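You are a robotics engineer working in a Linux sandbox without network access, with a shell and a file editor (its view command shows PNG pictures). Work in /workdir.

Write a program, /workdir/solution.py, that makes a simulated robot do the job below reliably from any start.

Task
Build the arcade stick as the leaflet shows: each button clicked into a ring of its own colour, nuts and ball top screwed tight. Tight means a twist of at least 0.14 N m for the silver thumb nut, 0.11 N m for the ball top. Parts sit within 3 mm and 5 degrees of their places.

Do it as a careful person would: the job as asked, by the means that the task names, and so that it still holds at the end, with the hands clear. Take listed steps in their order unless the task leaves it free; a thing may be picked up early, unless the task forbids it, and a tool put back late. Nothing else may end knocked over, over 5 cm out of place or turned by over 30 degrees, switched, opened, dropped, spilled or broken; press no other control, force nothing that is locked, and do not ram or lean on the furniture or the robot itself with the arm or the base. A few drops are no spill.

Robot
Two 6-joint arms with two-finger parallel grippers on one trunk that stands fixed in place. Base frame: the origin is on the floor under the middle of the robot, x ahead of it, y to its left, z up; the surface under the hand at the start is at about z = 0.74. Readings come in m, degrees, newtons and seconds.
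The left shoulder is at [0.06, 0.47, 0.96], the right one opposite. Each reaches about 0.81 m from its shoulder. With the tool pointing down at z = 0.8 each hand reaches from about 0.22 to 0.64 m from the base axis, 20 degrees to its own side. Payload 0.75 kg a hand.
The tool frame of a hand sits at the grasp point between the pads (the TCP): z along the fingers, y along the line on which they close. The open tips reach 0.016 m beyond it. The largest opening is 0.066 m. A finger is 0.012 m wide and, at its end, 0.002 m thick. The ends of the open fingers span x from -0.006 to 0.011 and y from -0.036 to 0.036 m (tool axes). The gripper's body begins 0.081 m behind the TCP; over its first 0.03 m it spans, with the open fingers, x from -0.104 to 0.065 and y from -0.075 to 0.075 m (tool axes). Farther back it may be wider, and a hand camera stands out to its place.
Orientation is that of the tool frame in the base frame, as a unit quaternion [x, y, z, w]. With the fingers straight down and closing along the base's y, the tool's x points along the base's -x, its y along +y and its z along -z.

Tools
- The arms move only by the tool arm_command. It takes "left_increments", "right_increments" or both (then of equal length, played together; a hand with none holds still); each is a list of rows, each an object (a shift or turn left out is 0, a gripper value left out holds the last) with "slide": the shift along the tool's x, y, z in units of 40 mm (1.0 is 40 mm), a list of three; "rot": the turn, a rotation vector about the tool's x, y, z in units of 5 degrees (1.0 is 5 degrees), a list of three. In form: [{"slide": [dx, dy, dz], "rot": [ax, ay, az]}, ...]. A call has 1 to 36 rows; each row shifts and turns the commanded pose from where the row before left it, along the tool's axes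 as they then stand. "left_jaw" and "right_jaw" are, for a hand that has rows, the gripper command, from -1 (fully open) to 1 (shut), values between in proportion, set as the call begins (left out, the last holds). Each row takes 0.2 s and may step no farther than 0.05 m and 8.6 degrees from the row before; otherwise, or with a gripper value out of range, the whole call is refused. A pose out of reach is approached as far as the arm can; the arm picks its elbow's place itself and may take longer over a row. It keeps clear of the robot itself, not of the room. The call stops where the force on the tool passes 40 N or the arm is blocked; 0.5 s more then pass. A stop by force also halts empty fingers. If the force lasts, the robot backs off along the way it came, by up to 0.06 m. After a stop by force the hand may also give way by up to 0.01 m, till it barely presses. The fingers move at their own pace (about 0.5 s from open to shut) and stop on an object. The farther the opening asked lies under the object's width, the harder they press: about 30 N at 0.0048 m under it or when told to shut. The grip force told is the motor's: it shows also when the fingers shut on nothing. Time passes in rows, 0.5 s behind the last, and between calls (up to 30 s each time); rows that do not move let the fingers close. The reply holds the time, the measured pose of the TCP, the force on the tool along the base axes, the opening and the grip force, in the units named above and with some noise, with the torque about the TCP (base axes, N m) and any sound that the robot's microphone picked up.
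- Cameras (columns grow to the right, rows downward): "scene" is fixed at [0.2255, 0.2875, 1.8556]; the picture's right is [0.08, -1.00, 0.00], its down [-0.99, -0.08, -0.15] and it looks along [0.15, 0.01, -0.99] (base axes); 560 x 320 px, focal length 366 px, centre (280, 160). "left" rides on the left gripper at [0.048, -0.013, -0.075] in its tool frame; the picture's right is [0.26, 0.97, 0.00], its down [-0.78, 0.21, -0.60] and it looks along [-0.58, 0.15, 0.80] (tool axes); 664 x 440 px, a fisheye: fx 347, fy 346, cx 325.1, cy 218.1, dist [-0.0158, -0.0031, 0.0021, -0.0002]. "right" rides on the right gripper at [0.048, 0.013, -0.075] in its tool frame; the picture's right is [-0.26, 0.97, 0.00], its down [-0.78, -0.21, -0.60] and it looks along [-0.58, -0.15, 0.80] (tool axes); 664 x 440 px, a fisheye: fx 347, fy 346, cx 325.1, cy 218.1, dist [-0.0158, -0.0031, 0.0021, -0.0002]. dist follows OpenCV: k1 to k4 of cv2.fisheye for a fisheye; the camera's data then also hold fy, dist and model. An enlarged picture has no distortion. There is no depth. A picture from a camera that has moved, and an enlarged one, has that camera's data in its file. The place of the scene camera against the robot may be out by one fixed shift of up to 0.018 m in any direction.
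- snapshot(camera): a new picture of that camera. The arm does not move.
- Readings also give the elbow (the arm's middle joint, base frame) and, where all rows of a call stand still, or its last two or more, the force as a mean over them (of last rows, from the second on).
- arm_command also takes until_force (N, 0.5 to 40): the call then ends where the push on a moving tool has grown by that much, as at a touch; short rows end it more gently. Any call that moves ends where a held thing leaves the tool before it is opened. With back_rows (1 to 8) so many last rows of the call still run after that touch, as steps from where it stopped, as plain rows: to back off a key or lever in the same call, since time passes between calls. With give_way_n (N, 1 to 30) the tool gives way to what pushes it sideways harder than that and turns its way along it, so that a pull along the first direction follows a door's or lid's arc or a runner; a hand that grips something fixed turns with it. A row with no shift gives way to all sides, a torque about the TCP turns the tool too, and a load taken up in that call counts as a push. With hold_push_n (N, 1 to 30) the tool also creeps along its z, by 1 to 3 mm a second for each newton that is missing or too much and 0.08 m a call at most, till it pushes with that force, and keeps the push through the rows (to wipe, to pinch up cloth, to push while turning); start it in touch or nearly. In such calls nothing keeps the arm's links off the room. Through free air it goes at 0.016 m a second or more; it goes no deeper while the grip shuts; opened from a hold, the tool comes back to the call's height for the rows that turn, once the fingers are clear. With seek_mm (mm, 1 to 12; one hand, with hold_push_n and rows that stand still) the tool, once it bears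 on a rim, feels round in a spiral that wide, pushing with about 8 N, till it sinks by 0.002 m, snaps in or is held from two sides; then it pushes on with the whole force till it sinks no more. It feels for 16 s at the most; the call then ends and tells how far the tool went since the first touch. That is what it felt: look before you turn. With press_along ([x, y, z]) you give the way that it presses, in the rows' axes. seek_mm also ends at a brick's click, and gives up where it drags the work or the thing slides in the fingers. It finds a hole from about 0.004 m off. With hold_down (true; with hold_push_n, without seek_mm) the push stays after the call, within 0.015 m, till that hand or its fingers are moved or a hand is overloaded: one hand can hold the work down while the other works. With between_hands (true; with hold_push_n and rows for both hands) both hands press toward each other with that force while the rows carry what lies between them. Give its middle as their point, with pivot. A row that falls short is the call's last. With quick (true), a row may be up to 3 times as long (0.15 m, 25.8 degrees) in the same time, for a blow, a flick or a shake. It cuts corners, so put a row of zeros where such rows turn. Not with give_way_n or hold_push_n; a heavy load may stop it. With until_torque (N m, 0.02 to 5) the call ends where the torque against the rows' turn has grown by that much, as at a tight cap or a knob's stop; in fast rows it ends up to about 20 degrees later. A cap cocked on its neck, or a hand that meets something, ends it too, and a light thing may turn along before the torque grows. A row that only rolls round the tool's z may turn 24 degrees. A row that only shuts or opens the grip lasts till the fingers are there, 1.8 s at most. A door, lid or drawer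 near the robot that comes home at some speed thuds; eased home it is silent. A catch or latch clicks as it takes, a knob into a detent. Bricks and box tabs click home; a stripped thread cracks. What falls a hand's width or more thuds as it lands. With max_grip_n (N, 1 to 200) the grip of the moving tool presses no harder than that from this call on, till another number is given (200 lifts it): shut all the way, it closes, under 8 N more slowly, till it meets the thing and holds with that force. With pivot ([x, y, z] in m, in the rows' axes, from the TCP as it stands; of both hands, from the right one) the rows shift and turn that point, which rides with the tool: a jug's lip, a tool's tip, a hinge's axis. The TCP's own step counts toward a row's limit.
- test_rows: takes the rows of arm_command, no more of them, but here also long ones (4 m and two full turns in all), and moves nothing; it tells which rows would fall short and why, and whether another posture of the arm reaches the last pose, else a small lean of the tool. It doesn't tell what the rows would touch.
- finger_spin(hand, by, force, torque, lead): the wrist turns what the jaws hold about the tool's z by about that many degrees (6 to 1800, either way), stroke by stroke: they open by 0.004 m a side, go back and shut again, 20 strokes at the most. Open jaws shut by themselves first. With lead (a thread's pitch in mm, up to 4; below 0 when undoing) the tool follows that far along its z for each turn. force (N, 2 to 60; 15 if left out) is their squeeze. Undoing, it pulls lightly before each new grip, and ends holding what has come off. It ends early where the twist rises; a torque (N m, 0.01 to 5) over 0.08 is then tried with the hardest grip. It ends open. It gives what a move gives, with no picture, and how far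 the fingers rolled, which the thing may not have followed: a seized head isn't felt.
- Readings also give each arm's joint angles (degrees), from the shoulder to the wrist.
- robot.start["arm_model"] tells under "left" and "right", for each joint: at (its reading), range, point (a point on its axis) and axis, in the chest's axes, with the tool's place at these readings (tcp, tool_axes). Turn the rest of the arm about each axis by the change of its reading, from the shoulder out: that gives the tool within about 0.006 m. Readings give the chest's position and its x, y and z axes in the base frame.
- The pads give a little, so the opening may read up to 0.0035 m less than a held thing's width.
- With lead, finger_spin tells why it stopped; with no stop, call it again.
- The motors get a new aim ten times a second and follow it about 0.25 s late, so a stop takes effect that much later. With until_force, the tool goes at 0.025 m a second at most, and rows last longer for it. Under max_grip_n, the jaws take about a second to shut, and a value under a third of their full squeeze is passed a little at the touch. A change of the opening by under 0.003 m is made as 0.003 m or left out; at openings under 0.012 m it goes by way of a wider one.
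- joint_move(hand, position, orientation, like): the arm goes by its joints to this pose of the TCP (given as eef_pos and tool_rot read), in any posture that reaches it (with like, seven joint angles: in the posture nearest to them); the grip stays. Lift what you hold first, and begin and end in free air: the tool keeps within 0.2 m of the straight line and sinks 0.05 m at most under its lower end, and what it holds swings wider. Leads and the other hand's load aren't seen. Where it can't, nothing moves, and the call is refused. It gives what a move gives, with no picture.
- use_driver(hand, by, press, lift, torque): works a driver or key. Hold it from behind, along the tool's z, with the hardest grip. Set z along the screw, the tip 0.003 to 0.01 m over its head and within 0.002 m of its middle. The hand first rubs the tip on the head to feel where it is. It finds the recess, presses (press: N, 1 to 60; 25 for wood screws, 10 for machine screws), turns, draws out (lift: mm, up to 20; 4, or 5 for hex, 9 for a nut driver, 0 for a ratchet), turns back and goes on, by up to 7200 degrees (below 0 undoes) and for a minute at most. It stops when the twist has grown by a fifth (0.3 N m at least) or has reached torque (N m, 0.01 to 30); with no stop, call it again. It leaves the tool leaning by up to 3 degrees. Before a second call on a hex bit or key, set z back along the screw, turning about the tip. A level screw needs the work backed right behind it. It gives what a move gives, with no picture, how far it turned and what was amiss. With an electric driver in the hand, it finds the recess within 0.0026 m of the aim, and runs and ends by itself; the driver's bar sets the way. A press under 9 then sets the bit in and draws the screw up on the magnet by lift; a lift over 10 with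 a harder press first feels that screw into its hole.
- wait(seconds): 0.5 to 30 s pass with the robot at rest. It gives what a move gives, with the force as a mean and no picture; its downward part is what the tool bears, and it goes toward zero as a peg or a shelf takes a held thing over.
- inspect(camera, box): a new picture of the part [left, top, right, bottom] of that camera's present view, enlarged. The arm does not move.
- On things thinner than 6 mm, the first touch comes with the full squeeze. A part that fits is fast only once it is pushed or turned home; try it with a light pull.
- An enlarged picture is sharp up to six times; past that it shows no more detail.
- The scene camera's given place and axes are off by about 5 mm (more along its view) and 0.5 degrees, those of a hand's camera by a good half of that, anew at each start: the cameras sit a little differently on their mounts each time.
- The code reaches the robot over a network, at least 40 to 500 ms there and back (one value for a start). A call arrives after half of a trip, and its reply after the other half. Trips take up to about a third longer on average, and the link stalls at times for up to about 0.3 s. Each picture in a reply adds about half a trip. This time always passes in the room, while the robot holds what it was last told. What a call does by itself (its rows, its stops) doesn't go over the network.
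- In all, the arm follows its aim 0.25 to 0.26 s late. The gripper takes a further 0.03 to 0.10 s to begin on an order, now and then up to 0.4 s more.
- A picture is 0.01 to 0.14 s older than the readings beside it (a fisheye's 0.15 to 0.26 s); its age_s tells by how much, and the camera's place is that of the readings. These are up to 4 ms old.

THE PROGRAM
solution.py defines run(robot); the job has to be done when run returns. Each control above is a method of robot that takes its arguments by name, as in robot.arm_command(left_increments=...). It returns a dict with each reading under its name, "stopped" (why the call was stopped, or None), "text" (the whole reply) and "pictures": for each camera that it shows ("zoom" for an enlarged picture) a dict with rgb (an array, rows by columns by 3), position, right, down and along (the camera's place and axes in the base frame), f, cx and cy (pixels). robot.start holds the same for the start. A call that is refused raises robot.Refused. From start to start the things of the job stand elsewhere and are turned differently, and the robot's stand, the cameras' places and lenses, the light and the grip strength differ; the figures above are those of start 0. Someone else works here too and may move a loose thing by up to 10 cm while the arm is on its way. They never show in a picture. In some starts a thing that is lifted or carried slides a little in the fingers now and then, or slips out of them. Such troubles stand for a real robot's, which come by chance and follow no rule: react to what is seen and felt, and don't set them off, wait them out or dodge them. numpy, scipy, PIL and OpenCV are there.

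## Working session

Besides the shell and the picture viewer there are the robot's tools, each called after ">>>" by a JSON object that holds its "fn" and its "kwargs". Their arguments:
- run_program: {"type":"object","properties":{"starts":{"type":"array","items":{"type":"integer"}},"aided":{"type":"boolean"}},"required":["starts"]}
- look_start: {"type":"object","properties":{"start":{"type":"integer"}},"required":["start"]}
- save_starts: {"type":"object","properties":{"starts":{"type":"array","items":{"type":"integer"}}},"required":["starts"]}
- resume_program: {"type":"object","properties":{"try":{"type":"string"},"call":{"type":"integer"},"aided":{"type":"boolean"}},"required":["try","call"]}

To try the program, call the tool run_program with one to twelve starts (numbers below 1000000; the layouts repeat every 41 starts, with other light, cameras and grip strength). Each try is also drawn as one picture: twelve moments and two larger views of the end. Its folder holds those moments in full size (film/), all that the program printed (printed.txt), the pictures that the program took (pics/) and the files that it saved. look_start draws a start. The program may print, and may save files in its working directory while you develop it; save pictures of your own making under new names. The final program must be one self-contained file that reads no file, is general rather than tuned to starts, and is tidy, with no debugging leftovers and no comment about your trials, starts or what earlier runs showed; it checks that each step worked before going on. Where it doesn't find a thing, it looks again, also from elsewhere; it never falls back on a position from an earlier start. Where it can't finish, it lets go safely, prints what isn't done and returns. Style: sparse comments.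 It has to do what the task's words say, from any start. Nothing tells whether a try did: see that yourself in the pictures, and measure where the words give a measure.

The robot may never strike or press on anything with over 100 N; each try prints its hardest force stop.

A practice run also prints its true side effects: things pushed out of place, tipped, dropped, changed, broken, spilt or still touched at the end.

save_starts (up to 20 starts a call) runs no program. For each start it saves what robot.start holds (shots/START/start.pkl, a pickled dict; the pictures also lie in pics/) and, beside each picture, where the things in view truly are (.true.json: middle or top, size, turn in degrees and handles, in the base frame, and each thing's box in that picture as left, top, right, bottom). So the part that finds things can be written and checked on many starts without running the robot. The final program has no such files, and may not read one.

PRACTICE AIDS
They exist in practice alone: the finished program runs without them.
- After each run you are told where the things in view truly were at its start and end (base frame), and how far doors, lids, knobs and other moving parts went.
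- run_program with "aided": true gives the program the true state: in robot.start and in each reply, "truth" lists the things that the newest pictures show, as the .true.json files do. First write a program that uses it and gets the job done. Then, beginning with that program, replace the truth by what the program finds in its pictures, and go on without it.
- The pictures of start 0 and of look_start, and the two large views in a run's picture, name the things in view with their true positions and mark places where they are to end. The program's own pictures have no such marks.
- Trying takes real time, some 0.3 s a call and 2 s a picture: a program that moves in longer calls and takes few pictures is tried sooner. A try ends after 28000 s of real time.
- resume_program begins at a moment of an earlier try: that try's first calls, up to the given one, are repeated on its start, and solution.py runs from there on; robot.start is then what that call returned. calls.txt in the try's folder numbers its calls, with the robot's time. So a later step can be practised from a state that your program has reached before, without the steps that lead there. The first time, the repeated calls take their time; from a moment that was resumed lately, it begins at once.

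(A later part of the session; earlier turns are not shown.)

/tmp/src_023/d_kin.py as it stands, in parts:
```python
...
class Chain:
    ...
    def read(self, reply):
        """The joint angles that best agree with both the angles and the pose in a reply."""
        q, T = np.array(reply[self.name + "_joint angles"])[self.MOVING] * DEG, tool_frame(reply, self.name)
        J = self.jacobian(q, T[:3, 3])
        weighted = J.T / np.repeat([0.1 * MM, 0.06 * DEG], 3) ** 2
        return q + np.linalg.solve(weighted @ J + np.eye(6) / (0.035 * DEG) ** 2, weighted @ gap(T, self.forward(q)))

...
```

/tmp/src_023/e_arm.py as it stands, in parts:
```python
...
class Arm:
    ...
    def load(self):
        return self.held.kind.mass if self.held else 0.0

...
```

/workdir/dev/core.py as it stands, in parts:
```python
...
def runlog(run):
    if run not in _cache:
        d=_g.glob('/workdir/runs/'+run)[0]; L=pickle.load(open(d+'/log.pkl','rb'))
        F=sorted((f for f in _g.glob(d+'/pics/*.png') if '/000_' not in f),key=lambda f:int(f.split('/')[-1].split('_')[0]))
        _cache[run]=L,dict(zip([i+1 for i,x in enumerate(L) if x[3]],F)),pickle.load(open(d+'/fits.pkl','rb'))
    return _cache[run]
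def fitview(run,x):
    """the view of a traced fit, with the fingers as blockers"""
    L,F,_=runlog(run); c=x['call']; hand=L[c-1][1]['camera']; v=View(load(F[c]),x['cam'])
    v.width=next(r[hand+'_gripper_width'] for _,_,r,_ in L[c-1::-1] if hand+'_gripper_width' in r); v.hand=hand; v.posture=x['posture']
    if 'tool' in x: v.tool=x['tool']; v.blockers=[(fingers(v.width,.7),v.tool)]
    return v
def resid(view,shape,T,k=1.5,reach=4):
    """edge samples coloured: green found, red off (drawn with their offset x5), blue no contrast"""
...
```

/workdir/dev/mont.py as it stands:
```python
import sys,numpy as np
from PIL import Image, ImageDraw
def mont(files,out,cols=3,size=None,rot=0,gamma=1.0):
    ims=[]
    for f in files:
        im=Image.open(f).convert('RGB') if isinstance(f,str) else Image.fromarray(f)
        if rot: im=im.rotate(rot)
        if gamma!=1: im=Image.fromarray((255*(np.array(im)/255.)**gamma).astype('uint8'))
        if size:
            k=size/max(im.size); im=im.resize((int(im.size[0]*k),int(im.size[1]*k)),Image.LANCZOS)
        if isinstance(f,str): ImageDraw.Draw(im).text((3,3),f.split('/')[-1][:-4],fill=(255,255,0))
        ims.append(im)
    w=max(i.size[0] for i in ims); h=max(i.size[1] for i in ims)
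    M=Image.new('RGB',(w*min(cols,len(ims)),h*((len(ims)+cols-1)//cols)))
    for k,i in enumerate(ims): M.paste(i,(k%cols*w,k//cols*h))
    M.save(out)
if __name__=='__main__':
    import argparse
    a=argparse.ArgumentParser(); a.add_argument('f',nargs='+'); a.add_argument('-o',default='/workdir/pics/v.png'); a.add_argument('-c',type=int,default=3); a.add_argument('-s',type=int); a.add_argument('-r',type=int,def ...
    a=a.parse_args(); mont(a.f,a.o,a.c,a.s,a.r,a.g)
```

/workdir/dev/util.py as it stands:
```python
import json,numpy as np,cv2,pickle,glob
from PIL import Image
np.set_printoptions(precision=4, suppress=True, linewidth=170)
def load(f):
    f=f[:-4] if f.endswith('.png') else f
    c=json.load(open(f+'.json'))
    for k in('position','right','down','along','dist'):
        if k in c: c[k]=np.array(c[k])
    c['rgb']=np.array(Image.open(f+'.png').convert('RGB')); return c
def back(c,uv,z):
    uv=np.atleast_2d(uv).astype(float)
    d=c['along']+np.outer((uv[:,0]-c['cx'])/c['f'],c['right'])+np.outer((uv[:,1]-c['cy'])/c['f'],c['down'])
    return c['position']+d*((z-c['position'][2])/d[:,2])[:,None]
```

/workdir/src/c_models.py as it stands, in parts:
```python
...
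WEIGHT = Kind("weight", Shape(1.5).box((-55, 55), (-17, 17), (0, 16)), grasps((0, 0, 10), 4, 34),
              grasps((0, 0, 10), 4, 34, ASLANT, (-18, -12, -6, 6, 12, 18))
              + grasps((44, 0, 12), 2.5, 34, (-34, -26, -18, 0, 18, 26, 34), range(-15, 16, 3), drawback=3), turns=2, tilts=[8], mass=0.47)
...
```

```bash
cd /workdir; cat src/i_build.py src/z_main.py; cat dev/logged.py dev/t_full.py dev/t_part.py
```

```text
# ---------------------------------------------------------------- the job

class Place:
    """Where a part belongs in the case's axes (mm). It is brought to `short` above that; from there, `entry` is the
    height at which it meets its guide, `rise` the one to come in at, `catch` how far the guide may be missed, and
    `home` the height under which it has gone in. A part with a `torque` is screwed on, at first for `free` degrees
    in long strokes."""

    def __init__(self, kind, at, z, entry, rise, catch, home, short=0.0, yaw=0, torque=0.0, free=0):
        self.kind, self.torque, self.free, self.short = kind, torque, free * DEG, short * MM
        self.seat = frame(np.array([*at, z]) * MM, rot_z(yaw * DEG))
        self.stop = lifted(self.seat, self.short)
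        self.entry, self.rise, self.catch, self.home = np.array([entry, rise, catch, home]) * MM
        self.colour, self.part, self.done, self.turned, self.twists, self.presses = None, None, False, 0.0, [], 0

    def __str__(self):
        x, y = self.seat[:2, 3] / MM
        return f"the {self.kind.name} at ({x:.0f}, {y:.0f}) mm in the case"


def leaflet():
    """The places in the order of the leaflet's steps."""
    return [Place(BOARD, BOARD_SEAT, 7.7, 7.3, 55, 1.1, 3.5, yaw=90),
            Place(WEIGHT, WEIGHT_SEAT, FLOOR, 6, 58, 1.6, 2.8, yaw=90),
            Place(LEVER, SHAFT, FLOOR, 12, 58, 1.8, 5),
            Place(PANEL, (0, 0), RIM, 16, 58, 1.1, 5),
            *[Place(NUT, at, PANEL_TOP, 6, 20, 1.6, 3, short=6, torque=0.14, free=1400) for at in STUDS],
            *[Place(BUTTON, at, PANEL_TOP - 20.1, 12.1, 26, 2.5, 5, short=8) for at in RINGS],
            Place(WASHER, SHAFT, PANEL_TOP, 37, 50, 1.8, 16, short=6),
            Place(SLEEVE, SHAFT, PANEL_TOP + 3, 40, 54, 1.8, 4),
            Place(BALL, SHAFT, PANEL_TOP + 32, 5, 20, 1.6, 3, short=6, torque=0.11)]


class Builder(Handler):
    """Builds the parts in, one place after the other."""

    TIPS = frame([0.0036, 0, 0.016])

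    def __init__(self, robot):
        super().__init__(robot)
        self.places, self.focus = leaflet(), None

    def build(self):
        self.find_case()
        for arm in self.arms:
            self.calibrate(arm)
        self.focus = apply(self.site, [0, 0.3, 0])
        self.survey(lambda: not self.missing(), self.focus, 0.3)
        for place in self.places:
            self.fill(place)

    def fill(self, place):
        for attempt in range(8):
            self.shunned = 1.5 * (attempt > 0) * rot_z(1.2 * attempt)[0]
            try:
                if place.kind is BUTTON and not place.colour:
                    self.read_rings()
                if not place.part:
                    self.put_in(place)
                if place.kind is BUTTON:
                    self.click(place)
                elif place.torque:
                    self.screw(place)
                place.done = True
                return
            except (Trouble, self.robot.Refused) as trouble:
                print(f"{trouble}; trying again")
                self.recover()
        raise Trouble(f"too many tries for {place}")

    def recover(self):
        """Gets the hands free and clear, and finds out where the case stands now."""
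        for arm in self.arms:
            with contextlib.suppress(Trouble):
                self.free_hand(arm)
        arm = self.arm_for(self.case.T[:3, 3])
        for distance, span in ((0.26, 0.015), (0.33, 0.06)):
            with contextlib.suppress(Trouble):
                if self.look_at(arm, self.case.T[:3, 3], distance):
                    self.track_case(arm, arm.picture(self.case.T[:3, 3], 0.34), span=span)
                    return

    def free_hand(self, arm):
        if arm.parked:
            return
        self.focus = arm.T[:3, 3]
        if arm.held and arm.empty:
            self.parts.remove(arm.held)
            arm.held = None
        if not arm.held:
            return self.let_go(arm, min(arm.width + 0.008, arm.OPEN))
        arm.relax()
        with contextlib.suppress(Trouble):
            if self.on_case(arm.T[:3, 3]):
                low = apply(arm.T, arm.body())[:, 2].min()
                arm.go(arm.within_reach(lifted(arm.T, max(self.ground + 0.105 - low, 0.002))), stride=0.008)
            else:
                self.hoist(arm)
            self.put_away(arm)
        if arm.held:
            self.lower_here(arm)

    def lower_here(self, arm):
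        """Lowers the held part straight down till it bears on something, and lets it go."""
        free = arm.lift
        for _ in range(40):
            arm.follow(arm.way([arm.within_reach(lifted(arm.geometry.tool(arm.aim, arm.load), -0.008))]), push=0)
            if arm.lift - free > 6 or arm.stopped:
                break
        self.let_go(arm, min(arm.width + 0.008, arm.OPEN))

    def arm_for(self, point):
        return min(self.arms, key=lambda arm: lean_of(arm.stance(point)) + 2 * DEG * arm.parked)

    def read_rings(self):
        """Takes the colour of each ring from pictures of the panel."""
        middle = apply(self.case.T, np.array([0, -41, PANEL_TOP]) * MM)
        arm, places = self.arm_for(middle), [place for place in self.places if place.kind is BUTTON]
        for distance in (0.22, 0.28, 0.18):
            if all(place.colour for place in places) or not self.look_at(arm, middle, distance):
                continue
            view = arm.picture(middle, 0.24)
            case, _ = self.track_case(arm, view)
            for place in places:
                points = apply(case, ring(36) * 0.0172 + [*place.seat[:2, 3], PANEL_TOP * MM])
                points = points[view.sees(points)]
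                colour = len(points) > 12 and colour_name(arm.tints(view.sample(view.project(points))))
                place.colour = place.colour or (colour if colour in BUTTON.colours else None)
        trace('rings', [place.colour for place in places])
        if not all(place.colour for place in places):
            raise Trouble("the rings' colours could not be told")

    def choose(self, place):
        """The handiest loose part for a place; it is looked for if none is known."""
        def known():
            return self.loose(place.kind, place.colour)

        for distance in (0.27, 0.21):
            if not known() and self.on_case(self.focus):
                self.search_case(place.kind, self.focus)
            self.survey(known, self.focus, distance)
            self.focus = self.focus if known() else self.case.T[:3, 3]
        if not known():
            raise Trouble(f"no {place.kind.name} was found")
        goal = apply(self.case.T, place.seat[:3, 3])
        return min(known(), key=lambda part: norm(part.middle - goal) + 0.1 * tilt_of(part.T))

    def put_in(self, place):
        part = self.choose(place)
        arm = self.fetch(part, self.case.T @ place.stop, place.rise, 3 if place.torque else 1)
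        pose, opening = self.carry(arm, self.case.T @ place.stop, place.rise)
        pose = self.offer(arm, place.stop, place.entry, pose)
        pose = self.insert(arm, pose, place.entry, place.catch, place.home)
        seat = place.seat @ frame(R=rot_z(yaw_of(inv(self.case.T @ place.seat) @ pose)))
        if place.torque:
            place.turned, place.twists = 0.0, []
            self.stroke(arm, place, min(arm.roll + 2 * self.sweep(arm.T), 160 * DEG))
        self.let_go(arm, opening)
        self.examine(arm, part, seat, place.short if place.torque else 0.0)
        place.part = part

    def examine(self, arm, part, seat, proud):
        """Checks in a picture that a part lies on its seat, or stands as much proud of it as it may."""
        part.T = self.case.T @ lifted(seat, proud)
        case, _ = self.track_case(arm, arm.picture())
        expected = part.T = case @ lifted(seat, proud)
        fit = self.measure(arm, part, 0.5 * DEG if part.kind.round else 3 * DEG, 0.004)
        miss = gap(fit.T, expected)
        if fit.score < part.kind.passing - 0.08:
            self.parts.remove(part)
            raise Trouble(f"the {part.kind.name} does not show in its place")
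        if norm(miss[:2]) > 0.003 or miss[2] > (0.0045 if part.kind.round else 0.003) or norm(miss[3:]) * part.kind.reach > 0.003:
            part.T = fit.T
            raise Trouble(f"the {part.kind.name} is not on its seat")
        part.T, part.seat = self.case.T @ seat, seat

    def click(self, place):
        """Presses a button with the finger tips, harder and harder, till it snaps in."""
        top = apply(place.part.T, BUTTON.height * UP)
        arm = self.arm_for(top)
        R = arm.stance(top)
        goal = frame(top, R if arm.parked else swing(arm.T[:3, 2], R[:, 2]) @ arm.T[:3, :3])
        self.travel(arm, lifted(goal, 0.016) @ inv(self.TIPS), 0.012)
        arm.settle(lifted(goal, 0.005), self.TIPS, 0.0012, 0.003)
        arm.heard, free = "", arm.lift
        for push in range(16, 71, 5):
            arm.press(goal @ inv(self.TIPS), push)
            trace('  press', push, arm.lift, gap(arm.T @ self.TIPS, goal))
            firm = arm.stopped or arm.lift - free > 33
            if "snap" in arm.heard or firm:
                break
        if firm and abs((arm.T @ self.TIPS)[2, 3] - top[2]) < 0.006:
            place.presses += 1
        arm.relax()
        arm.go(arm.within_reach(lifted(arm.T, 0.025)), stride=0.012)
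        if "snap" not in arm.heard and place.presses < 3:
            raise Trouble("a button did not click in")

    @staticmethod
    def sweep(tool):
        """How far the hand may roll either way on a screw: less so when it leans."""
        return (160 if lean_of(tool) < 9.5 * DEG else 45) * DEG

    def screw(self, place):
        """Turns a part down its thread, stroke by stroke, till it is tight."""
        grasp = place.kind.grasps[0]
        arm = self.arm_for(apply(self.case.T @ place.stop, grasp.touch))
        pads, opening = frame(grasp.pad[2] * UP), grasp.width + 0.012
        for stroke in range(70):
            R = arm.stance(apply(self.case.T @ place.stop, grasp.touch))
            sweep = self.sweep(R)
            proud = place.short * np.clip(1 - place.turned / (2100 * DEG), 0, 1)
            height = grasp.touch[2] + proud + (0.0015 + 0.006 * np.sin(lean_of(R))) * (place.kind is NUT)
            if stroke:
                arm.relax()
                arm.set_fingers(opening)
                arm.turn(-sweep - arm.roll)
            else:
                above = frame(apply(self.case.T @ place.seat, (height + 0.03) * UP), R @ rot_z(-sweep))
                self.travel(arm, above @ inv(pads), opening)
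            case, _ = self.track_case(arm, arm.picture())
            arm.settle(frame(apply(case @ place.seat, height * UP), R @ rot_z(-sweep)), pads, 0.001, 0.0018)
            arm.set_fingers(0.0)
            if abs(arm.width - grasp.width + 0.001) > 0.004:
                raise Trouble(f"the fingers missed the {place.kind.name}")
            if self.stroke(arm, place, sweep):
                break
        else:
            raise Trouble(f"the {place.kind.name} does not get tight")
        self.let_go(arm, opening)
        self.examine(arm, place.part, place.part.seat, 0.0)

    def stroke(self, arm, place, end):
        """Rolls the hand on to `end`, in small steps where the part may get tight; True once it is."""
        pads, felt = frame(place.kind.grasps[0].pad[2] * UP), [0.0]
        start, width = (arm.T @ pads)[:2, 3], arm.width
        while arm.roll < end - 2 * DEG:
            step = 4 * DEG if felt[-1] > 0.07 else max(place.free - place.turned, 16 * DEG)
            step, roll = min(step, end - arm.roll), arm.roll
            arm.turn(step, push=2, **({"until_torque": 0.15} if step > 20 * DEG else {}))
            place.turned += arm.roll - roll
            place.twists.append(arm.twist)
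            felt.append(arm.twist - np.clip(np.median(place.twists), 0.02, 0.1))
            drift = norm((arm.T @ pads)[:2, 3] - start)
            trace('  turn %.0f twist %.3f lag %.2f drift %.1f z %.1f width %.1f lift %.1f' % (place.turned / DEG, arm.twist, arm.chain.side * (arm.aim[5] - arm.q[5]) / DEG, drift * 1e3, ((arm.T @ pads)[2, 3] - (self.case.T @ place.seat)[2, 3]) * 1e3, arm.width * 1e3, arm.lift))
            if np.mean(felt[-2:]) > place.torque + 0.04 or len(felt) > 5 and np.mean(felt[-5:]) > place.torque + 0.015:
                return True
            if arm.stopped:
                place.free = min(place.free, place.turned + 300 * DEG) * (felt[-1] < 0.07)
            if arm.stopped or arm.width < width - 0.0025 or drift > 0.004:
                break
        return False

    def withdraw(self):
        """Leaves the hands empty and away from the work."""
        for arm in self.arms if self.case else ():
            with contextlib.suppress(Trouble, self.robot.Refused):
                if arm.held:
                    self.free_hand(arm)
            with contextlib.suppress(Trouble, self.robot.Refused):
                if not arm.parked:
                    self.travel(arm, None, None if arm.held else arm.OPEN)


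def run(robot):
    builder = Builder(robot)
    try:
        builder.build()
    except (Trouble, robot.Refused) as trouble:
        print(f"Giving up: {trouble}.")
    finally:
        builder.withdraw()
    undone = [str(place) for place in builder.places if not place.done]
    print("Not done: " + "; ".join(undone) + "." if undone else "The arcade stick is built.")


import pickle, time, traceback
np.set_printoptions(precision=4, suppress=True, linewidth=170)
_U=np.array([1e3,1e3,1e3,57.296,57.296,57.296])
def trace(*a):
    """dev only: logs a line; a Fit is shown against the pose after it, and drawn if a view and a shape follow"""
    out=[]; a=list(a)
    while a:
        x=a.pop(0)
        if isinstance(x,Fit):
            T0=a.pop(0); out.append('%.2f/%d %s'%(x.score,x.count,(gap(x.T,T0)*_U).round(1)))
            if a and isinstance(a[0],View):
                v,sh=a.pop(0),a.pop(0); out.append('pic%d'%LOG.pics)
                LOG.fits.append(dict(tag=out[0],call=LOG.pics,T=x.T,T0=T0,cam=v.T,score=x.score,uv=visible_edges(v,sh,x.T)[1].astype('f4'),posture=v.posture,what=str(out[1]),**({'tool':v.blockers[0][1]} if v.blockers else {})))
        elif isinstance(x,np.ndarray) and x.shape==(6,): out.append(str((x*_U).round(1)))
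        elif isinstance(x,float): out.append('%.4g'%x)
        elif x!='' if isinstance(x,str) else True: out.append(str(x))
    print('%4d %4.0fs'%(len(LOG.log),LOG.time),*out)
class Logged:
    def __init__(s,robot):
        s.robot=robot; s.start=robot.start; s.Refused=robot.Refused; s.log=[]; s.extra={}; s.fits=[]; s.time=0; s.pics=0; s.first=0; s.truth=robot.start.get('truth')
    def __getattr__(s,name):
        def call(**k):
            r=getattr(s.robot,name)(**k)
            s.log.append((name,k,{a:b for a,b in r.items() if a not in('pictures',)},{c:{a:b for a,b in p.items() if a!='rgb'} for c,p in r.get('pictures',{}).items()}))
            s.text=r['text']; s.time=r.get('time',s.time); s.truth=r.get('truth',s.truth)
            if r.get('pictures'): s.pics=len(s.log)
            odd={a:b for a,b in r.items() if b and not a.startswith(('left_','right_','chest','left joints','right joints')) and a not in('pictures','text','time','truth','arm_model')}
            if odd: trace('   >',name,odd)
            return r
        return call
    def save(s):
        pickle.dump(s.log,open('log.pkl','wb')); pickle.dump(s.extra,open('extra.pkl','wb')); pickle.dump(s.start,open('start.pkl','wb')); pickle.dump(s.fits,open('fits.pkl','wb'))
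class _P(pickle.Pickler):
    def persistent_id(s,o):
        if o is LOG: return 'LOG'
        if isinstance(o,(type,Kind,Shape)) : return next((k for k,v in globals().items() if v is o),None)
class _Q(pickle.Unpickler):
    def persistent_load(s,k): return globals()[k]
def checkpoint(*state):
    _P(open('state%d.pkl'%(len(LOG.log)+LOG.first),'wb')).dump(state); trace('checkpoint',len(LOG.log)+LOG.first)
def restore(run,call):
    LOG.first=call; return _Q(open('/workdir/runs/%s/state%d.pkl'%(run,call),'rb')).load()
def run(robot):
    import sys
    r=Logged(robot); t=time.time(); out=sys.stdout; sys.stdout=open('log.txt','w',buffering=1); r.say=lambda *a:print(*a,file=out)
    globals()['LOG']=r
    try: test(r)
    except Exception: print(traceback.format_exc()); r.say(traceback.format_exc()[-300:])
    finally: sys.stdout=out; r.save(); print('real %.0f s, sim %.0f s'%(time.time()-t,r.time))
KINDS={'steel weight':WEIGHT,'encoder board':BOARD,'lever unit':LEVER,'button panel':PANEL,'dust washer':WASHER,'shaft sleeve':SLEEVE,'silver thumb nut':NUT,'arcade button':BUTTON,'ball top':BALL}
def true_parts(truth,shift=np.zeros(3)):
    out=[]
    for t in truth:
        k=next((v for n,v in KINDS.items() if n in t['name']),None)
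        if k is None: continue
        yaw=(t['yaw']+90*(k is PANEL))*DEG
        p=Part(k,frame(np.array(t['centre'])-k.height/2*UP+shift,rot_z(0 if k.round else yaw)),t['name'].split()[0] if k is BUTTON else None); p.tilt=t['tilt']; out.append(p)
    return out
_fill=Builder.fill
def fill(s,place):
    checkpoint(s); trace('=====',place); _fill(s,place)
Builder.fill=fill
_recover=Builder.recover
def recover(s):
    trace('TROUBLE',traceback.format_exc().strip().split('\n')[-1]); LOG.troubles.append(traceback.format_exc().strip().split(': ')[-1]); _recover(s)
Builder.recover=recover
def finish(b,go):
    LOG.troubles=[]
    try: go()
    except Trouble as e: trace('GIVE UP',e)
    finally:
        checkpoint(b); b.withdraw(); LOG.snapshot(camera='scene'); LOG.say('done %d/19'%sum(p.done for p in b.places),LOG.troubles[:6])
def test(robot):
    b=Builder(robot); finish(b,b.build)
exec(open('/workdir/dev/t_full.py').read())
_put=Builder.put_in
_offer=Builder.offer
def offer(s,arm,seat,entry,pose):
    if arm.held.kind is BALL and not LOG.extra.get('seen'):
        LOG.extra['seen']=1
        for _ in range(1): v=arm.picture(apply(arm.T@arm.grip,[0,0,.0]),0.1)
    return _offer(s,arm,seat,entry,pose)
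Builder.offer=offer
def test(robot):
    b=Builder(robot); b.places=[p for p in b.places if p.kind not in (NUT,BUTTON)]; finish(b,b.build)
```

```bash
cd /workdir; cat /tmp/e.py | cut -c1-220; echo ------; cat /tmp/wv.py | cut -c1-220; echo -----; cat dev/mock.py | cut -c1-200; echo; cat /tmp/dbg.py; cat dev/state.py dev/sub.py | cut -c1-200
```

```text
exec(open('/workdir/dev/state.py').read())
def easel(W=215,slope=.6,h=100):
    s=Shape(4).line((0,-W,0),(0,W,0),(-1,0,0),1)
    for k in (-1,1): s.line((0,k*W,0),(slope*h,k*W,h),(0,k,0),1)
    return s
E_=easel(); ims=[]
for n in (3,5,6,12,13,17):
    run='025_start%d'%n; b=st(run,calls(run)[0]); g=b.site@frame([.25,0,-.008]); best=[]
    for c,a,v in views(run,b,upto=calls(run)[0]):
        P=apply(g,grid([0],np.arange(-.35,.35,.01),[0])); best.append((v.sees(P).mean(),c,v))
    _,c,v=max(best,key=lambda x:x[0]); plan=Plan(v,g[:3,3],(.2,.5),.004)
    poses=[g@frame([0,y,0],rot_z(t*DEG)) for y in np.arange(-.15,.16,.05) for t in range(-16,17,2)]
    S=plan.best_places(E_,poses,.07); f=best_fit(v,E_,S,spread(.02,.02,.003,.5*DEG,10*DEG,5*DEG),.012,.6,10)
    print(n,c,'%.2f'%max(x[0] for x in best),'%.2f'%f.score,f.count,gap(f.T,g)*_U); ims.append(draw(v,[(E_,f.T)]))
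mont(ims,'/workdir/pics/v.png',3,600)
------
exec(open('/workdir/dev/state.py').read()); exec(open('/workdir/dev/core.py').read().split('_cache={}')[1].join(['_cache={}','']).replace('load(F','_load(F'))
import os,inspect as _i,re
def shape(foot,dense):
    s=Shape(1.5)
    if foot: s.box((-55,55),(-17,17),(0,16))
    else: s.rect((-55,55),(-17,17),16).block((-55,55),(-17,17),(0,16))
    s.pitch=1.5/dense if dense else 1.5
    for x in (-55,55) if dense else (): s.line((x,-17,16),(x,17,16))
    s.pitch=1.5; return s
src=open('/workdir/src/g_find.py').read(); i=src.index('    def fit_resting'); body=src[i:src.index('    def survey')]
def variant(zs):
    import textwrap; g=dict(globals()); exec(textwrap.dedent(body.replace('spread(0.005, 0.005, 0.004,','spread(0.005, 0.005, %g,'%zs)),g); return g['fit_resting']
V=[('cur',shape(1,0),variant(.004)),('foot d2 z1',shape(1,2),variant(.001)),('top d1 z4',shape(0,1),variant(.004)),('top d1 z1',shape(0,1),variant(.001))]
for d in sorted(_g.glob('/workdir/runs/02[235]_*'))[int(sys.argv[1])::2]:
    run=d.split('/')[-1]; tr=pickle.load(open(d+'/start.pkl','rb'))['truth']
    w=[t for t in tr if 'weight' in t['name']][0]; pc=np.array([t for t in tr if 'panel' in t['name']][0]['centre'])+[.035,-.3,-.022]
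    b=st(run,calls(run)[0 if run[:3]!='022' else 1]); true=np.array(w['centre'])-[0,0,.008]+b.site[:3,3]-pc
    X=[x for x in runlog(run)[2] if x['what']=='weight' and 'ident' in x['tag'] and norm(x['T0'][:2,3]-true[:2])<.04 and tilt_of(x['T'])<.03][:1]
    for x in X:
        v=fitview(run,x); v.blockers+=[(CASE,b.site)]; out=[]
        for name,sh,fr in V:
            WEIGHT.shape=sh; f=fr(b,v,WEIGHT,x['T0'][:3,3],.014,False); e=(f.T[:3,3]-true)@f.T[:3,:3]*1e3
            out.append('%.2f %5.1f %4.1f %5.1f'%(f.score,*e))
        print(run[1:3],run[9:].ljust(2),'%3d'%x['count'] if 'count' in x else len(x['uv']),' | '.join(out))
-----
"""Kinematic stand-in for the robot with blind fits, to catch slips in the code before a real try."""
import sys,pickle,numpy as np,os
from scipy.spatial.transform import Rotation
exec(compile(open('/workdir/solution.py').read(),'solution.py','exec'))
class Mock:
    Refused=RuntimeError
    def __init__(s,n):
        s.start=pickle.load(open(f'/workdir/runs/011_start{n}/start.pkl','rb')); s.T={h:tool_frame(s.start,h) for h in HANDS}; s.M={h:inv(s.T[h])@camera_frame(s.start['pictures'][h]) for h in HANDS}; 
    def reply(s):
        r={k:v for k,v in s.start.items() if k not in('pictures','arm_model')}; r.update(stopped=None,text='',time=s.t)
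        for h in HANDS: r[h+'_eef_pos']=s.T[h][:3,3].tolist(); r[h+'_tool_rot']=Rotation.from_matrix(s.T[h][:3,:3]).as_quat().tolist(); r[h+'_gripper_width']=s.w[h]; r[h+'_joint angles']=np.insert(Cha
        return r
    def arm_command(s,**k):
        s.t+=.6
        for h in HANDS:
            if h+'_jaw' in k: s.w[h]=(1-k[h+'_jaw'])*.033 or WIDTH[0]
            for w in k.get(h+'_increments',[]): s.T[h]=s.T[h]@frame(np.array(w.get('slide',[0,0,0]))*.04,rot(np.array(w.get('rot',[0,0,0]))*5*DEG)); s.t+=.2
        return s.reply()
    def snapshot(s,camera,key=None):
        p=dict(s.start['pictures'][camera])
        if camera in HANDS: C=s.T[camera]@s.M[camera]; p.update(position=C[:3,3],right=C[:3,0],down=C[:3,1],along=C[:3,2])
        return {'pictures':{key or camera:p},'text':''}
    def inspect(s,camera,box): return s.snapshot(camera,'zoom')
    def __getattr__(s,n): return lambda **k: s.reply()
m=Mock(int(sys.argv[1])); WIDTH=[.02]
PC=np.array([t['centre'] for t in m.start['truth'] if t['name']=='button panel'][0])+[.035,-.3,-.022]
def fit_shape(view,shape,T,cov,reach,prior=None): return Fit(T,np.diag([1e8]*3+[1e6]*3),.9,300)
def best_fit(view,shape,starts,*a): return fit_shape(view,shape,starts[0],0,0)
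Plan.best_places=lambda s,shape,poses,span,count=3:[frame(PC) if shape is CASE else poses[len(poses)//2]]
if "Handler" in globals(): _take=Handler.take
def take(s,arm,part,g): WIDTH[0]=g.width-.001; return _take(s,arm,part,g)
if "Handler" in globals(): Handler.take=take
if "Handler" in globals(): Handler.sink=lambda s,arm,pose,level,free:(arm.go(pose@inv(arm.grip)),0.)[1]
Arm.LOAD_FRICTION=Arm.LOAD_FRICTION*0; Arm.FRICTION=Arm.FRICTION*1e-3; Arm.DROOP=Arm.DROOP*0
rng=np.random.default_rng(1)
def survey(s,enough,near,distance):
    if not s.parts:
        s.parts=true_parts(m.start['truth'],s.site[:3,3]-PC); s.levels[:]=s.ground-.008; cx,cy=np.meshgrid(np.arange(-.15,.18,.001),np.arange(-.44,.44,.001)); s.levels[Terrain.index(s.site[:3,3]+np.st
        for p in s.parts:
            if p.tilt>10: p.T=p.kind.resting(np.r_[p.middle[:2],s.ground-.008],rot_z(1.)@rot_y(p.tilt*DEG))
        for k,c in ((BUTTON,'blue'),(BUTTON,'blue'),(BUTTON,'green'),(BUTTON,'green'),(BUTTON,'red'),(BUTTON,'red'),(BUTTON,'yellow'),(BALL,'red'),(SLEEVE,None),(NUT,None),(WASHER,None)):
            if len(s.loose(k,c))<min(COUNTS[k],2) or k is NUT and len(s.loose(k))<4: s.parts.append(Part(k,frame(next(p for p in (apply(s.site,[rng.uniform(-.14,.17),rng.uniform(-.43,-.17),-.002]) for
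Finder.survey=survey; Finder.notice=lambda s,arm,sure=None:None
def rings(s):
    for p,c in zip(s.places[8:16],'red red yellow yellow green green blue blue'.split()): p.colour=c
Builder.read_rings=rings
_st=Builder.stroke
def stroke(s,arm,place,end): return _st(s,arm,place,end) or place.turned>1800*DEG
Builder.stroke=stroke
_sc=Builder.screw
def screw(s,place): WIDTH[0]=place.kind.grasps[0].width-.001; _sc(s,place)
Builder.screw=screw
_r=Mock.reply
Mock.reply=lambda s:dict(_r(s),heard='snap' if s.w['left']<.0125 or s.w['right']<.0125 else '')
checkpoint=lambda *a:None
os.makedirs('/tmp/m'+sys.argv[1],exist_ok=True); os.chdir('/tmp/m'+sys.argv[1]); run(m)

src=open('/workdir/dev/mock.py').read().replace("os.makedirs('/tmp/m'",'''
_nm=Builder.next_move
def nm(s,part,goal,rise,fussy,drag):
    try: return _nm(s,part,goal,rise,fussy,drag)
    except Trouble:
        k=part.kind; t=s.leeways(part); ch=list(itertools.product(s.arms,k.grasps+k.makeshift))
        a,b=s.costs(k,ch,part.T,t),s.costs(k,ch,goal,t,rise)
        print(k.name,tilt_of(part.T)/DEG,part.T[:3,3],'case',s.case.T[:3,3],'start',[(ch[i][0].hand[0],int(i%(len(ch)//2)),round(float(a[i]),1)) for i in np.flatnonzero(np.isfinite(a))],'end',[(ch[i][0].hand[0],int(i%(len(ch)//2)),round(float(b[i]),1)) for i in np.flatnonzero(np.isfinite(b))],len(s.resting_places(part)),file=sys.stderr); os._exit(0)
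Builder.next_move=nm
_rec=Builder.recover
def rec(s):
    if 'out of reach' in traceback.format_exc(): print(traceback.format_exc(),file=sys.stderr); os._exit(0)
    _rec(s)
Builder.recover=rec
os.makedirs('/tmp/m\'''')
exec(src)
"""exec this: st(run,call) gives the checkpointed Builder under the present sources"""
import glob as _g
for _f in sorted(_g.glob('/workdir/src/[a-y]_*.py'))+['/workdir/dev/logged.py']: exec(compile(open(_f).read(),_f,'exec'))
class _L: log=[];fits=[];time=0;pics=0;first=0; Refused=RuntimeError
LOG=_L()
def st(run,call=None):
    if call is None: call=max(int(f.split('state')[-1][:-4]) for f in _g.glob('/workdir/runs/%s/state*.pkl'%run))
    return restore(run,call)[0]
def calls(run): return sorted(int(f.split('state')[-1][:-4]) for f in _g.glob('/workdir/runs/%s/state*.pkl'%run))
def show_parts(b):
    print('case',b.case.T[:3,3].round(3)); print('; '.join('%s %s %s t%.0f'%(p.kind.name,p.colour or '',p.middle.round(3),tilt_of(p.T)/DEG) for p in b.loose()))
def levelmap(b,places=()):
    L=b.levels; im=np.zeros(L.shape+(3,),'u1'); im[np.abs(L-b.ground)<.003]=(90,120,200); im[np.abs(L-b.ground+.008)<.003]=(90,170,110)
    H=b.terrain(0.001).heights; im[H>b.ground+.002]=(230,200,120)
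    for T in places: cv2.circle(im,tuple(int(v) for v in Terrain.cells(T[:3,3])[::-1]),2,(255,0,0),-1)
    return im[150:550,250:1000][::-1,::-1]
import sys; sys.path.insert(0,'/workdir/dev')
from util import load as _load
from mont import mont
def views(run,b,kinds=('snapshot',),upto=10**9):
    """(call, arm, View) of a run's hand pictures under b's calibration"""
    d='/workdir/runs/'+run; L=pickle.load(open(d+'/log.pkl','rb')); F=sorted((f for f in _g.glob(d+'/pics/*.png') if '/000_' not in f),key=lambda f:int(f.split('/')[-1].split('_')[0])); k=-1
    for i,(n,kw,r,p) in enumerate(L[:upto]):
        if 'left_eef_pos' in r: last=r
        k+=bool(p)
        if n in kinds and kw['camera'] in HANDS:
            a=b.arms[HANDS.index(kw['camera'])]; a.note(last); T=a.geometry.tool(a.q); v=View(_load(F[k]),T@a.geometry.mount,[(fingers(a.width,.7),T)]); v.posture=a.q,0.; v.tool=T; yield i+1,a,v
def draw(view,items,k=1,gamma=0.7):
    im=(255*(view.rgb/255.)**gamma).astype('u1'); im=cv2.resize(im,None,fx=k,fy=k,interpolation=cv2.INTER_CUBIC)
    for i,(sh,T) in enumerate(items):
        for u in visible_edges(view,sh,T)[1]: cv2.circle(im,tuple(np.round(((u+0.5)*k-0.5)*16).astype(int)),20,[(255,0,255),(0,255,255),(255,255,0)][i%3],-1,cv2.LINE_AA,4)
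    return im
def sub(f,*pairs):
    f='/workdir/src/'+[x for x in __import__('os').listdir('/workdir/src') if x.startswith(f)][0]; s=open(f).read()
    for a,b in pairs:
        assert a in s,(f,a)
        s=s.replace(a,b)
    open(f,'w').write(s)
def cut(f,a,b):
    s=open('/workdir/src/'+[x for x in __import__('os').listdir('/workdir/src') if x.startswith(f)][0]).read(); i=s.index(a); return s[i:s.index(b,i)]
```

View /workdir/start0/pics/000_scene.png

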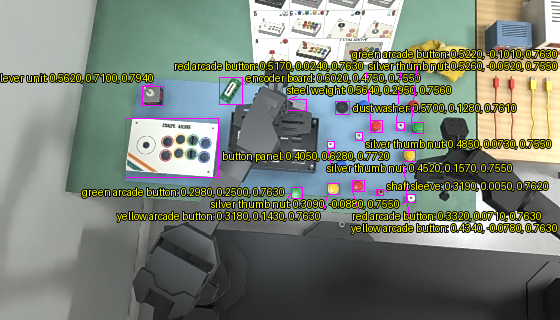

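```bash
cd /workdir; cat dev/core.py | cut -c1-260 | tail -22; for r in 025_start3 025_start5 025_start6 025_start8 025_start12 025_start17; do echo $r; awk '/===== the weight/{f=1} /===== the lever/{f=0} f' runs/$r/log.txt | grep -v "hoist\|patch\|ident\|>" | cut -c1-130 | tail -19 | grep "weight\|tap\|sink"; done
```

```text
    if run not in _cache:
        d=_g.glob('/workdir/runs/'+run)[0]; L=pickle.load(open(d+'/log.pkl','rb'))
        F=sorted((f for f in _g.glob(d+'/pics/*.png') if '/000_' not in f),key=lambda f:int(f.split('/')[-1].split('_')[0]))
        _cache[run]=L,dict(zip([i+1 for i,x in enumerate(L) if x[3]],F)),pickle.load(open(d+'/fits.pkl','rb'))
    return _cache[run]
def fitview(run,x):
    """the view of a traced fit, with the fingers as blockers"""
    L,F,_=runlog(run); c=x['call']; hand=L[c-1][1]['camera']; v=View(load(F[c]),x['cam'])
    v.width=next(r[hand+'_gripper_width'] for _,_,r,_ in L[c-1::-1] if hand+'_gripper_width' in r); v.hand=hand; v.posture=x['posture']
    if 'tool' in x: v.tool=x['tool']; v.blockers=[(fingers(v.width,.7),v.tool)]
    return v
def resid(view,shape,T,k=1.5,reach=4):
    """edge samples coloured: green found, red off (drawn with their offset x5), blue no contrast"""
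    im=cv2.resize((255*(view.rgb/255.)**.7).astype('u1'),None,fx=k,fy=k,interpolation=cv2.INTER_CUBIC)
    _,uv,n,pol=visible_edges(view,shape,T); off,con=view.edges_across(uv,n,reach,pol)
    j=(np.clip((con-.06)/.35,0,1)/(1+(off/1.5)**2)**2).argmax(1); o=off[np.arange(len(j)),j]; c=con[np.arange(len(j)),j]
    P=lambda u:tuple(np.round(((u+.5)*k-.5)*16).astype(int))
    for u,m,a,b in zip(uv,n,o,c):
        col=(0,90,255) if b<.12 else (0,255,0) if abs(a)<.5 else (255,0,0)
        cv2.circle(im,P(u),20,col,-1,cv2.LINE_AA,4)
        if b>=.12: cv2.line(im,P(u),P(u+5*a*m),col,1,cv2.LINE_AA,4)
    return im
025_start3
 255  383s tap [-0.  -0.3] [ 0.5949 -0.107 ]
 255  383s    sink [ 1.9 -1.5 10.4 -0.8 -0.6  0.1] -0.3
 256  384s    sink [ 0.2  0.1  3.9 -0.2 -0.1 -0. ] 7.6
 261  389s tap [-0.9 -0.6] [-1.6704 -0.1272]
 261  389s    sink [ 0.3 -0.8  8.9 -0.3  0.2  0. ] -0.3
 262  390s    sink [-0.4 -0.4  3.9 -0.1  0.3  0.1] 8.3
 266  394s tap [ 0.6 -1.2] [ 0.4159 -1.8052]
 266  394s    sink [ 0.9 -1.9  9.1 -0.9 -0.6 -0.1] 0.1
 267  395s    sink [-0.2 -1.4  3.2 -0.6 -0.4 -0.1] 5.6
 271  399s tap [0.6 1.5] [0.7909 1.2335]
 271  399s    sink [ 1.4 -1.7  9.  -0.1 -0.6  0.2] 0.4
 272  400s    sink [-0.4  0.3  3.7  0.4 -0.1 -0.1] 4
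 273  401s    sink [-0.3  0.8  3.   0.6 -0.1  0.1] 7.2
 278  406s tap [-0.9  1.5] [-1.5287  0.8728]
 278  406s    sink [ 0.9 -2.6 10.4 -0.2 -0.1  0.1] 0.8
 279  407s    sink [ 1.   0.8  2.7  0.6 -0.   0.3] 6.7
 285  414s measure weight 0.63/272 [ 0.   2.8 -1.7  1.1  0.4 -0.1] pic285
025_start5
 155  230s ===== the weight at (-33, -40) mm in the case
 155  230s route weight left [0. 0. 0.] [0.592 0.367 0.741] [0.409 0.241 0.752] 2.099
 157  235s measure weight 0.60/198 [ 0.7 -2.3  2.6 -0.1 -0.1 -0.3] pic157
 172  253s grip weight 0.64/168 [-1.  -0.3  2.5 -0.1 -0.   0. ] pic172
 174  256s grip weight 0.60/167 [ 0.4  0.8 -0.8 -1.2  0.6 -0.3] pic174
 176  258s grip weight 0.68/167 [-0.1 -0.8 -0.7 -0.9  0.1  0.1] pic176
 178  260s grip weight 0.69/164 [ 0.1 -1.  -0.4  0.4 -0.2  0.1] pic178
 180  263s tap [-0. -0.] [0.2645 0.0723]
 180  263s    sink [ 2.5 -1.5 11.8  0.5 -1.   0. ] -0.8
 181  264s    sink [ 0.4  0.7  3.2  1.2 -0.3  0.2] 0.1
 182  266s    sink [ 1.1  0.6  0.1  0.1 -0.2 -0.2] 9.7
 188  272s measure weight 0.65/191 [ 0.1  2.   1.2  2.9 -0.2 -0.1] pic188
025_start6
 214  399s measure weight 0.56/188 [-0.  -0.1 -0.8  0.2 -0.1 -0.2] pic214
 227  414s grip weight 0.61/185 [ 0.1 -1.9  1.6  4.2  0.2 -0.6] pic227
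 229  417s grip weight 0.55/180 [ 0.3 -0.1 -0.6 -0.2 -0.4 -0.2] pic229
 231  420s grip weight 0.61/184 [-0.1  0.1  0.3 -0.2  0.3  0.1] pic231
 233  422s grip weight 0.52/185 [-0.2 -0.1  0.4  0.5 -0.1  0.2] pic233
 235  428s tap [-0. -0.] [ 0.3546 -0.4977]
 235  428s    sink [ 2.  -2.  11.6  0.1 -0.9  0. ] -0.5
 236  429s    sink [-0.6 -0.3  3.5  0.4 -0.4 -0.1] 0.5
 237  430s    sink [-0.6 -0.2  3.4  0.4 -0.4 -0.1] 2
 238  432s    sink [ 0.1 -1.6  0.5 -0.1 -0.3 -0.4] 3.1
 239  433s    sink [ 0.5 -1.7 -1.2 -0.1 -0.4 -0.4] 9.6
 245  439s measure weight 0.62/201 [-0.  -0.1  0.1 -0.  -0.1 -0.2] pic245
025_start8
 129  230s grip weight 0.47/163 [ 0.4  1.2 -1.9  1.4 -0.4 -0.1] pic129
 131  233s grip weight 0.61/155 [ 0.2  2.4 -1.   1.6  0.1  0.6] pic131
 133  235s grip weight 0.66/151 [-0.   2.6  0.1  0.4  0.   0.2] pic133
 136  239s tap [-0. -0.] [-0.2332  0.2053]
 136  239s    sink [ 0.9 -1.2 10.5 -0.9 -0.3  0. ] -1.4
 137  240s    sink [ 0.8  0.2  7.4 -0.5 -0.3 -0.1] 3.5
 138  241s    sink [ 0.2  1.5  3.6 -0.1 -0.1 -0.2] 5.5
 141  244s tap [ 0.3 -0.3] [-0.2052 -0.194 ]
 141  244s    sink [ 1.  -1.7  9.9 -1.1 -0.4  0.2] -2.7
 142  245s    sink [ 1.4 -0.2  3.6 -0.7 -0.4 -0.1] 4.4
 143  246s    sink [ 0.5  0.4  1.4 -0.6 -0.2  0.2] 4.3
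 144  248s    sink [ 0.6 -0.2  0.4 -0.2 -0.3  0.5] 3.4
 145  249s    sink [ 0.4 -1.3 -0.2 -0.3 -0.5  0.4] 9.6
 151  255s measure weight 0.75/166 [ 0.6  1.2 -0.4  3.6  0.5 -0.6] pic151
025_start12
 187  393s grip weight 0.56/162 [ 0.1  0.1  0.4 -0.2 -0.2 -0.4] pic187
 189  400s grip weight 0.58/161 [-0.   0.8  1.   0.8 -0.7  0.5] pic189
 191  403s grip weight 0.64/163 [ 0.  -1.4 -0.4  0.2 -0.   0.1] pic191
 193  406s grip weight 0.54/163 [-0.1  0.3  0.  -0.4  0.1 -0.2] pic193
 197  414s tap [-0. -0.] [0.3501 0.2682]
 197  414s    sink [ 1.1 -0.6  9.2 -0.9 -0.3  0.2] -0.4
 198  415s    sink [-1.   1.2  5.1 -0.5  0.2 -0.1] 1.9
 199  417s    sink [-1.1  1.   4.9 -0.5  0.3 -0.1] 4.3
 200  418s    sink [-0.6  0.2  2.9 -0.7  0.2  0. ] 3.3
 201  419s    sink [ 0.5 -0.5  0.1 -0.   0.2 -0. ] 1.3
 202  421s    sink [ 0.6 -1.1 -0.  -0.1 -0.  -0. ] 5.1
 208  428s measure weight 0.67/163 [ 1.3  1.6  1.3 -0.5  0.1 -0. ] pic208
025_start17
 132  236s measure weight 0.69/186 [-1.4 -0.5  0.2  0.3 -0.3 -0.7] pic132
 148  256s grip weight 0.64/171 [ 0.4  1.  -0.5 -1.1  0.4  0.4] pic148
 150  262s grip weight 0.56/158 [ 0.2  1.3  0.3 -1.3  0.7 -0.7] pic150
 152  265s grip weight 0.57/156 [ 0.  -0.2 -0.7 -0.8 -0.1  0.2] pic152
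 154  267s grip weight 0.62/158 [ 0.  -0.3 -0.1  0.  -0.   0. ] pic154
 158  273s tap [-0. -0.] [-0.1826 -0.1138]
 158  273s    sink [ 1.5 -1.3 10.4 -0.3 -1.   0.5] 0.7
 159  274s    sink [-0.1  0.1  3.7  0.1 -0.5  0.3] 0.2
 160  275s    sink [-0.5  0.7  2.5  0.2 -0.3  0.7] 1.9
 161  277s    sink [ 0.6 -1.8 -0.  -0.2 -0.4 -0.1] 0.9
 162  278s    sink [ 1.1 -2.1 -2.  -0.3 -0.4 -0. ] 4.9
 168  285s measure weight 0.70/168 [-0.   0.8  1.5 -0.2 -0.2  0.1] pic168
```

```bash
cd /workdir; cat > /tmp/wd.py <<'E'
exec(open('/workdir/dev/state.py').read()); exec(open('/workdir/dev/core.py').read().split('_cache={}')[1].join(['_cache={}','']).replace('load(F','_load(F'))
ims=[]
for run,tag in (('025_start6','grip'),('025_start6','measure'),('025_start17','grip'),('025_start17','measure'),('025_start5','measure'),('025_start12','measure')):
    x=[x for x in runlog(run)[2] if x['what']=='weight' and x['tag']==tag][-1]
    v=fitview(run,x); T=x['T0'] if tag=='measure' else x['T']
    ims.append(resid(v,WEIGHT.shape,T,1.0 if tag=='measure' else 1.0,6)); print(run,v.rgb.shape)
mont(ims,'/workdir/pics/v.png',3,660)
E
python3 /tmp/wd.py
```

```text
025_start6 (440, 664, 3)
025_start6 (664, 664, 3)
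025_start17 (440, 664, 3)
025_start17 (664, 664, 3)
025_start5 (664, 664, 3)
025_start12 (664, 664, 3)
```

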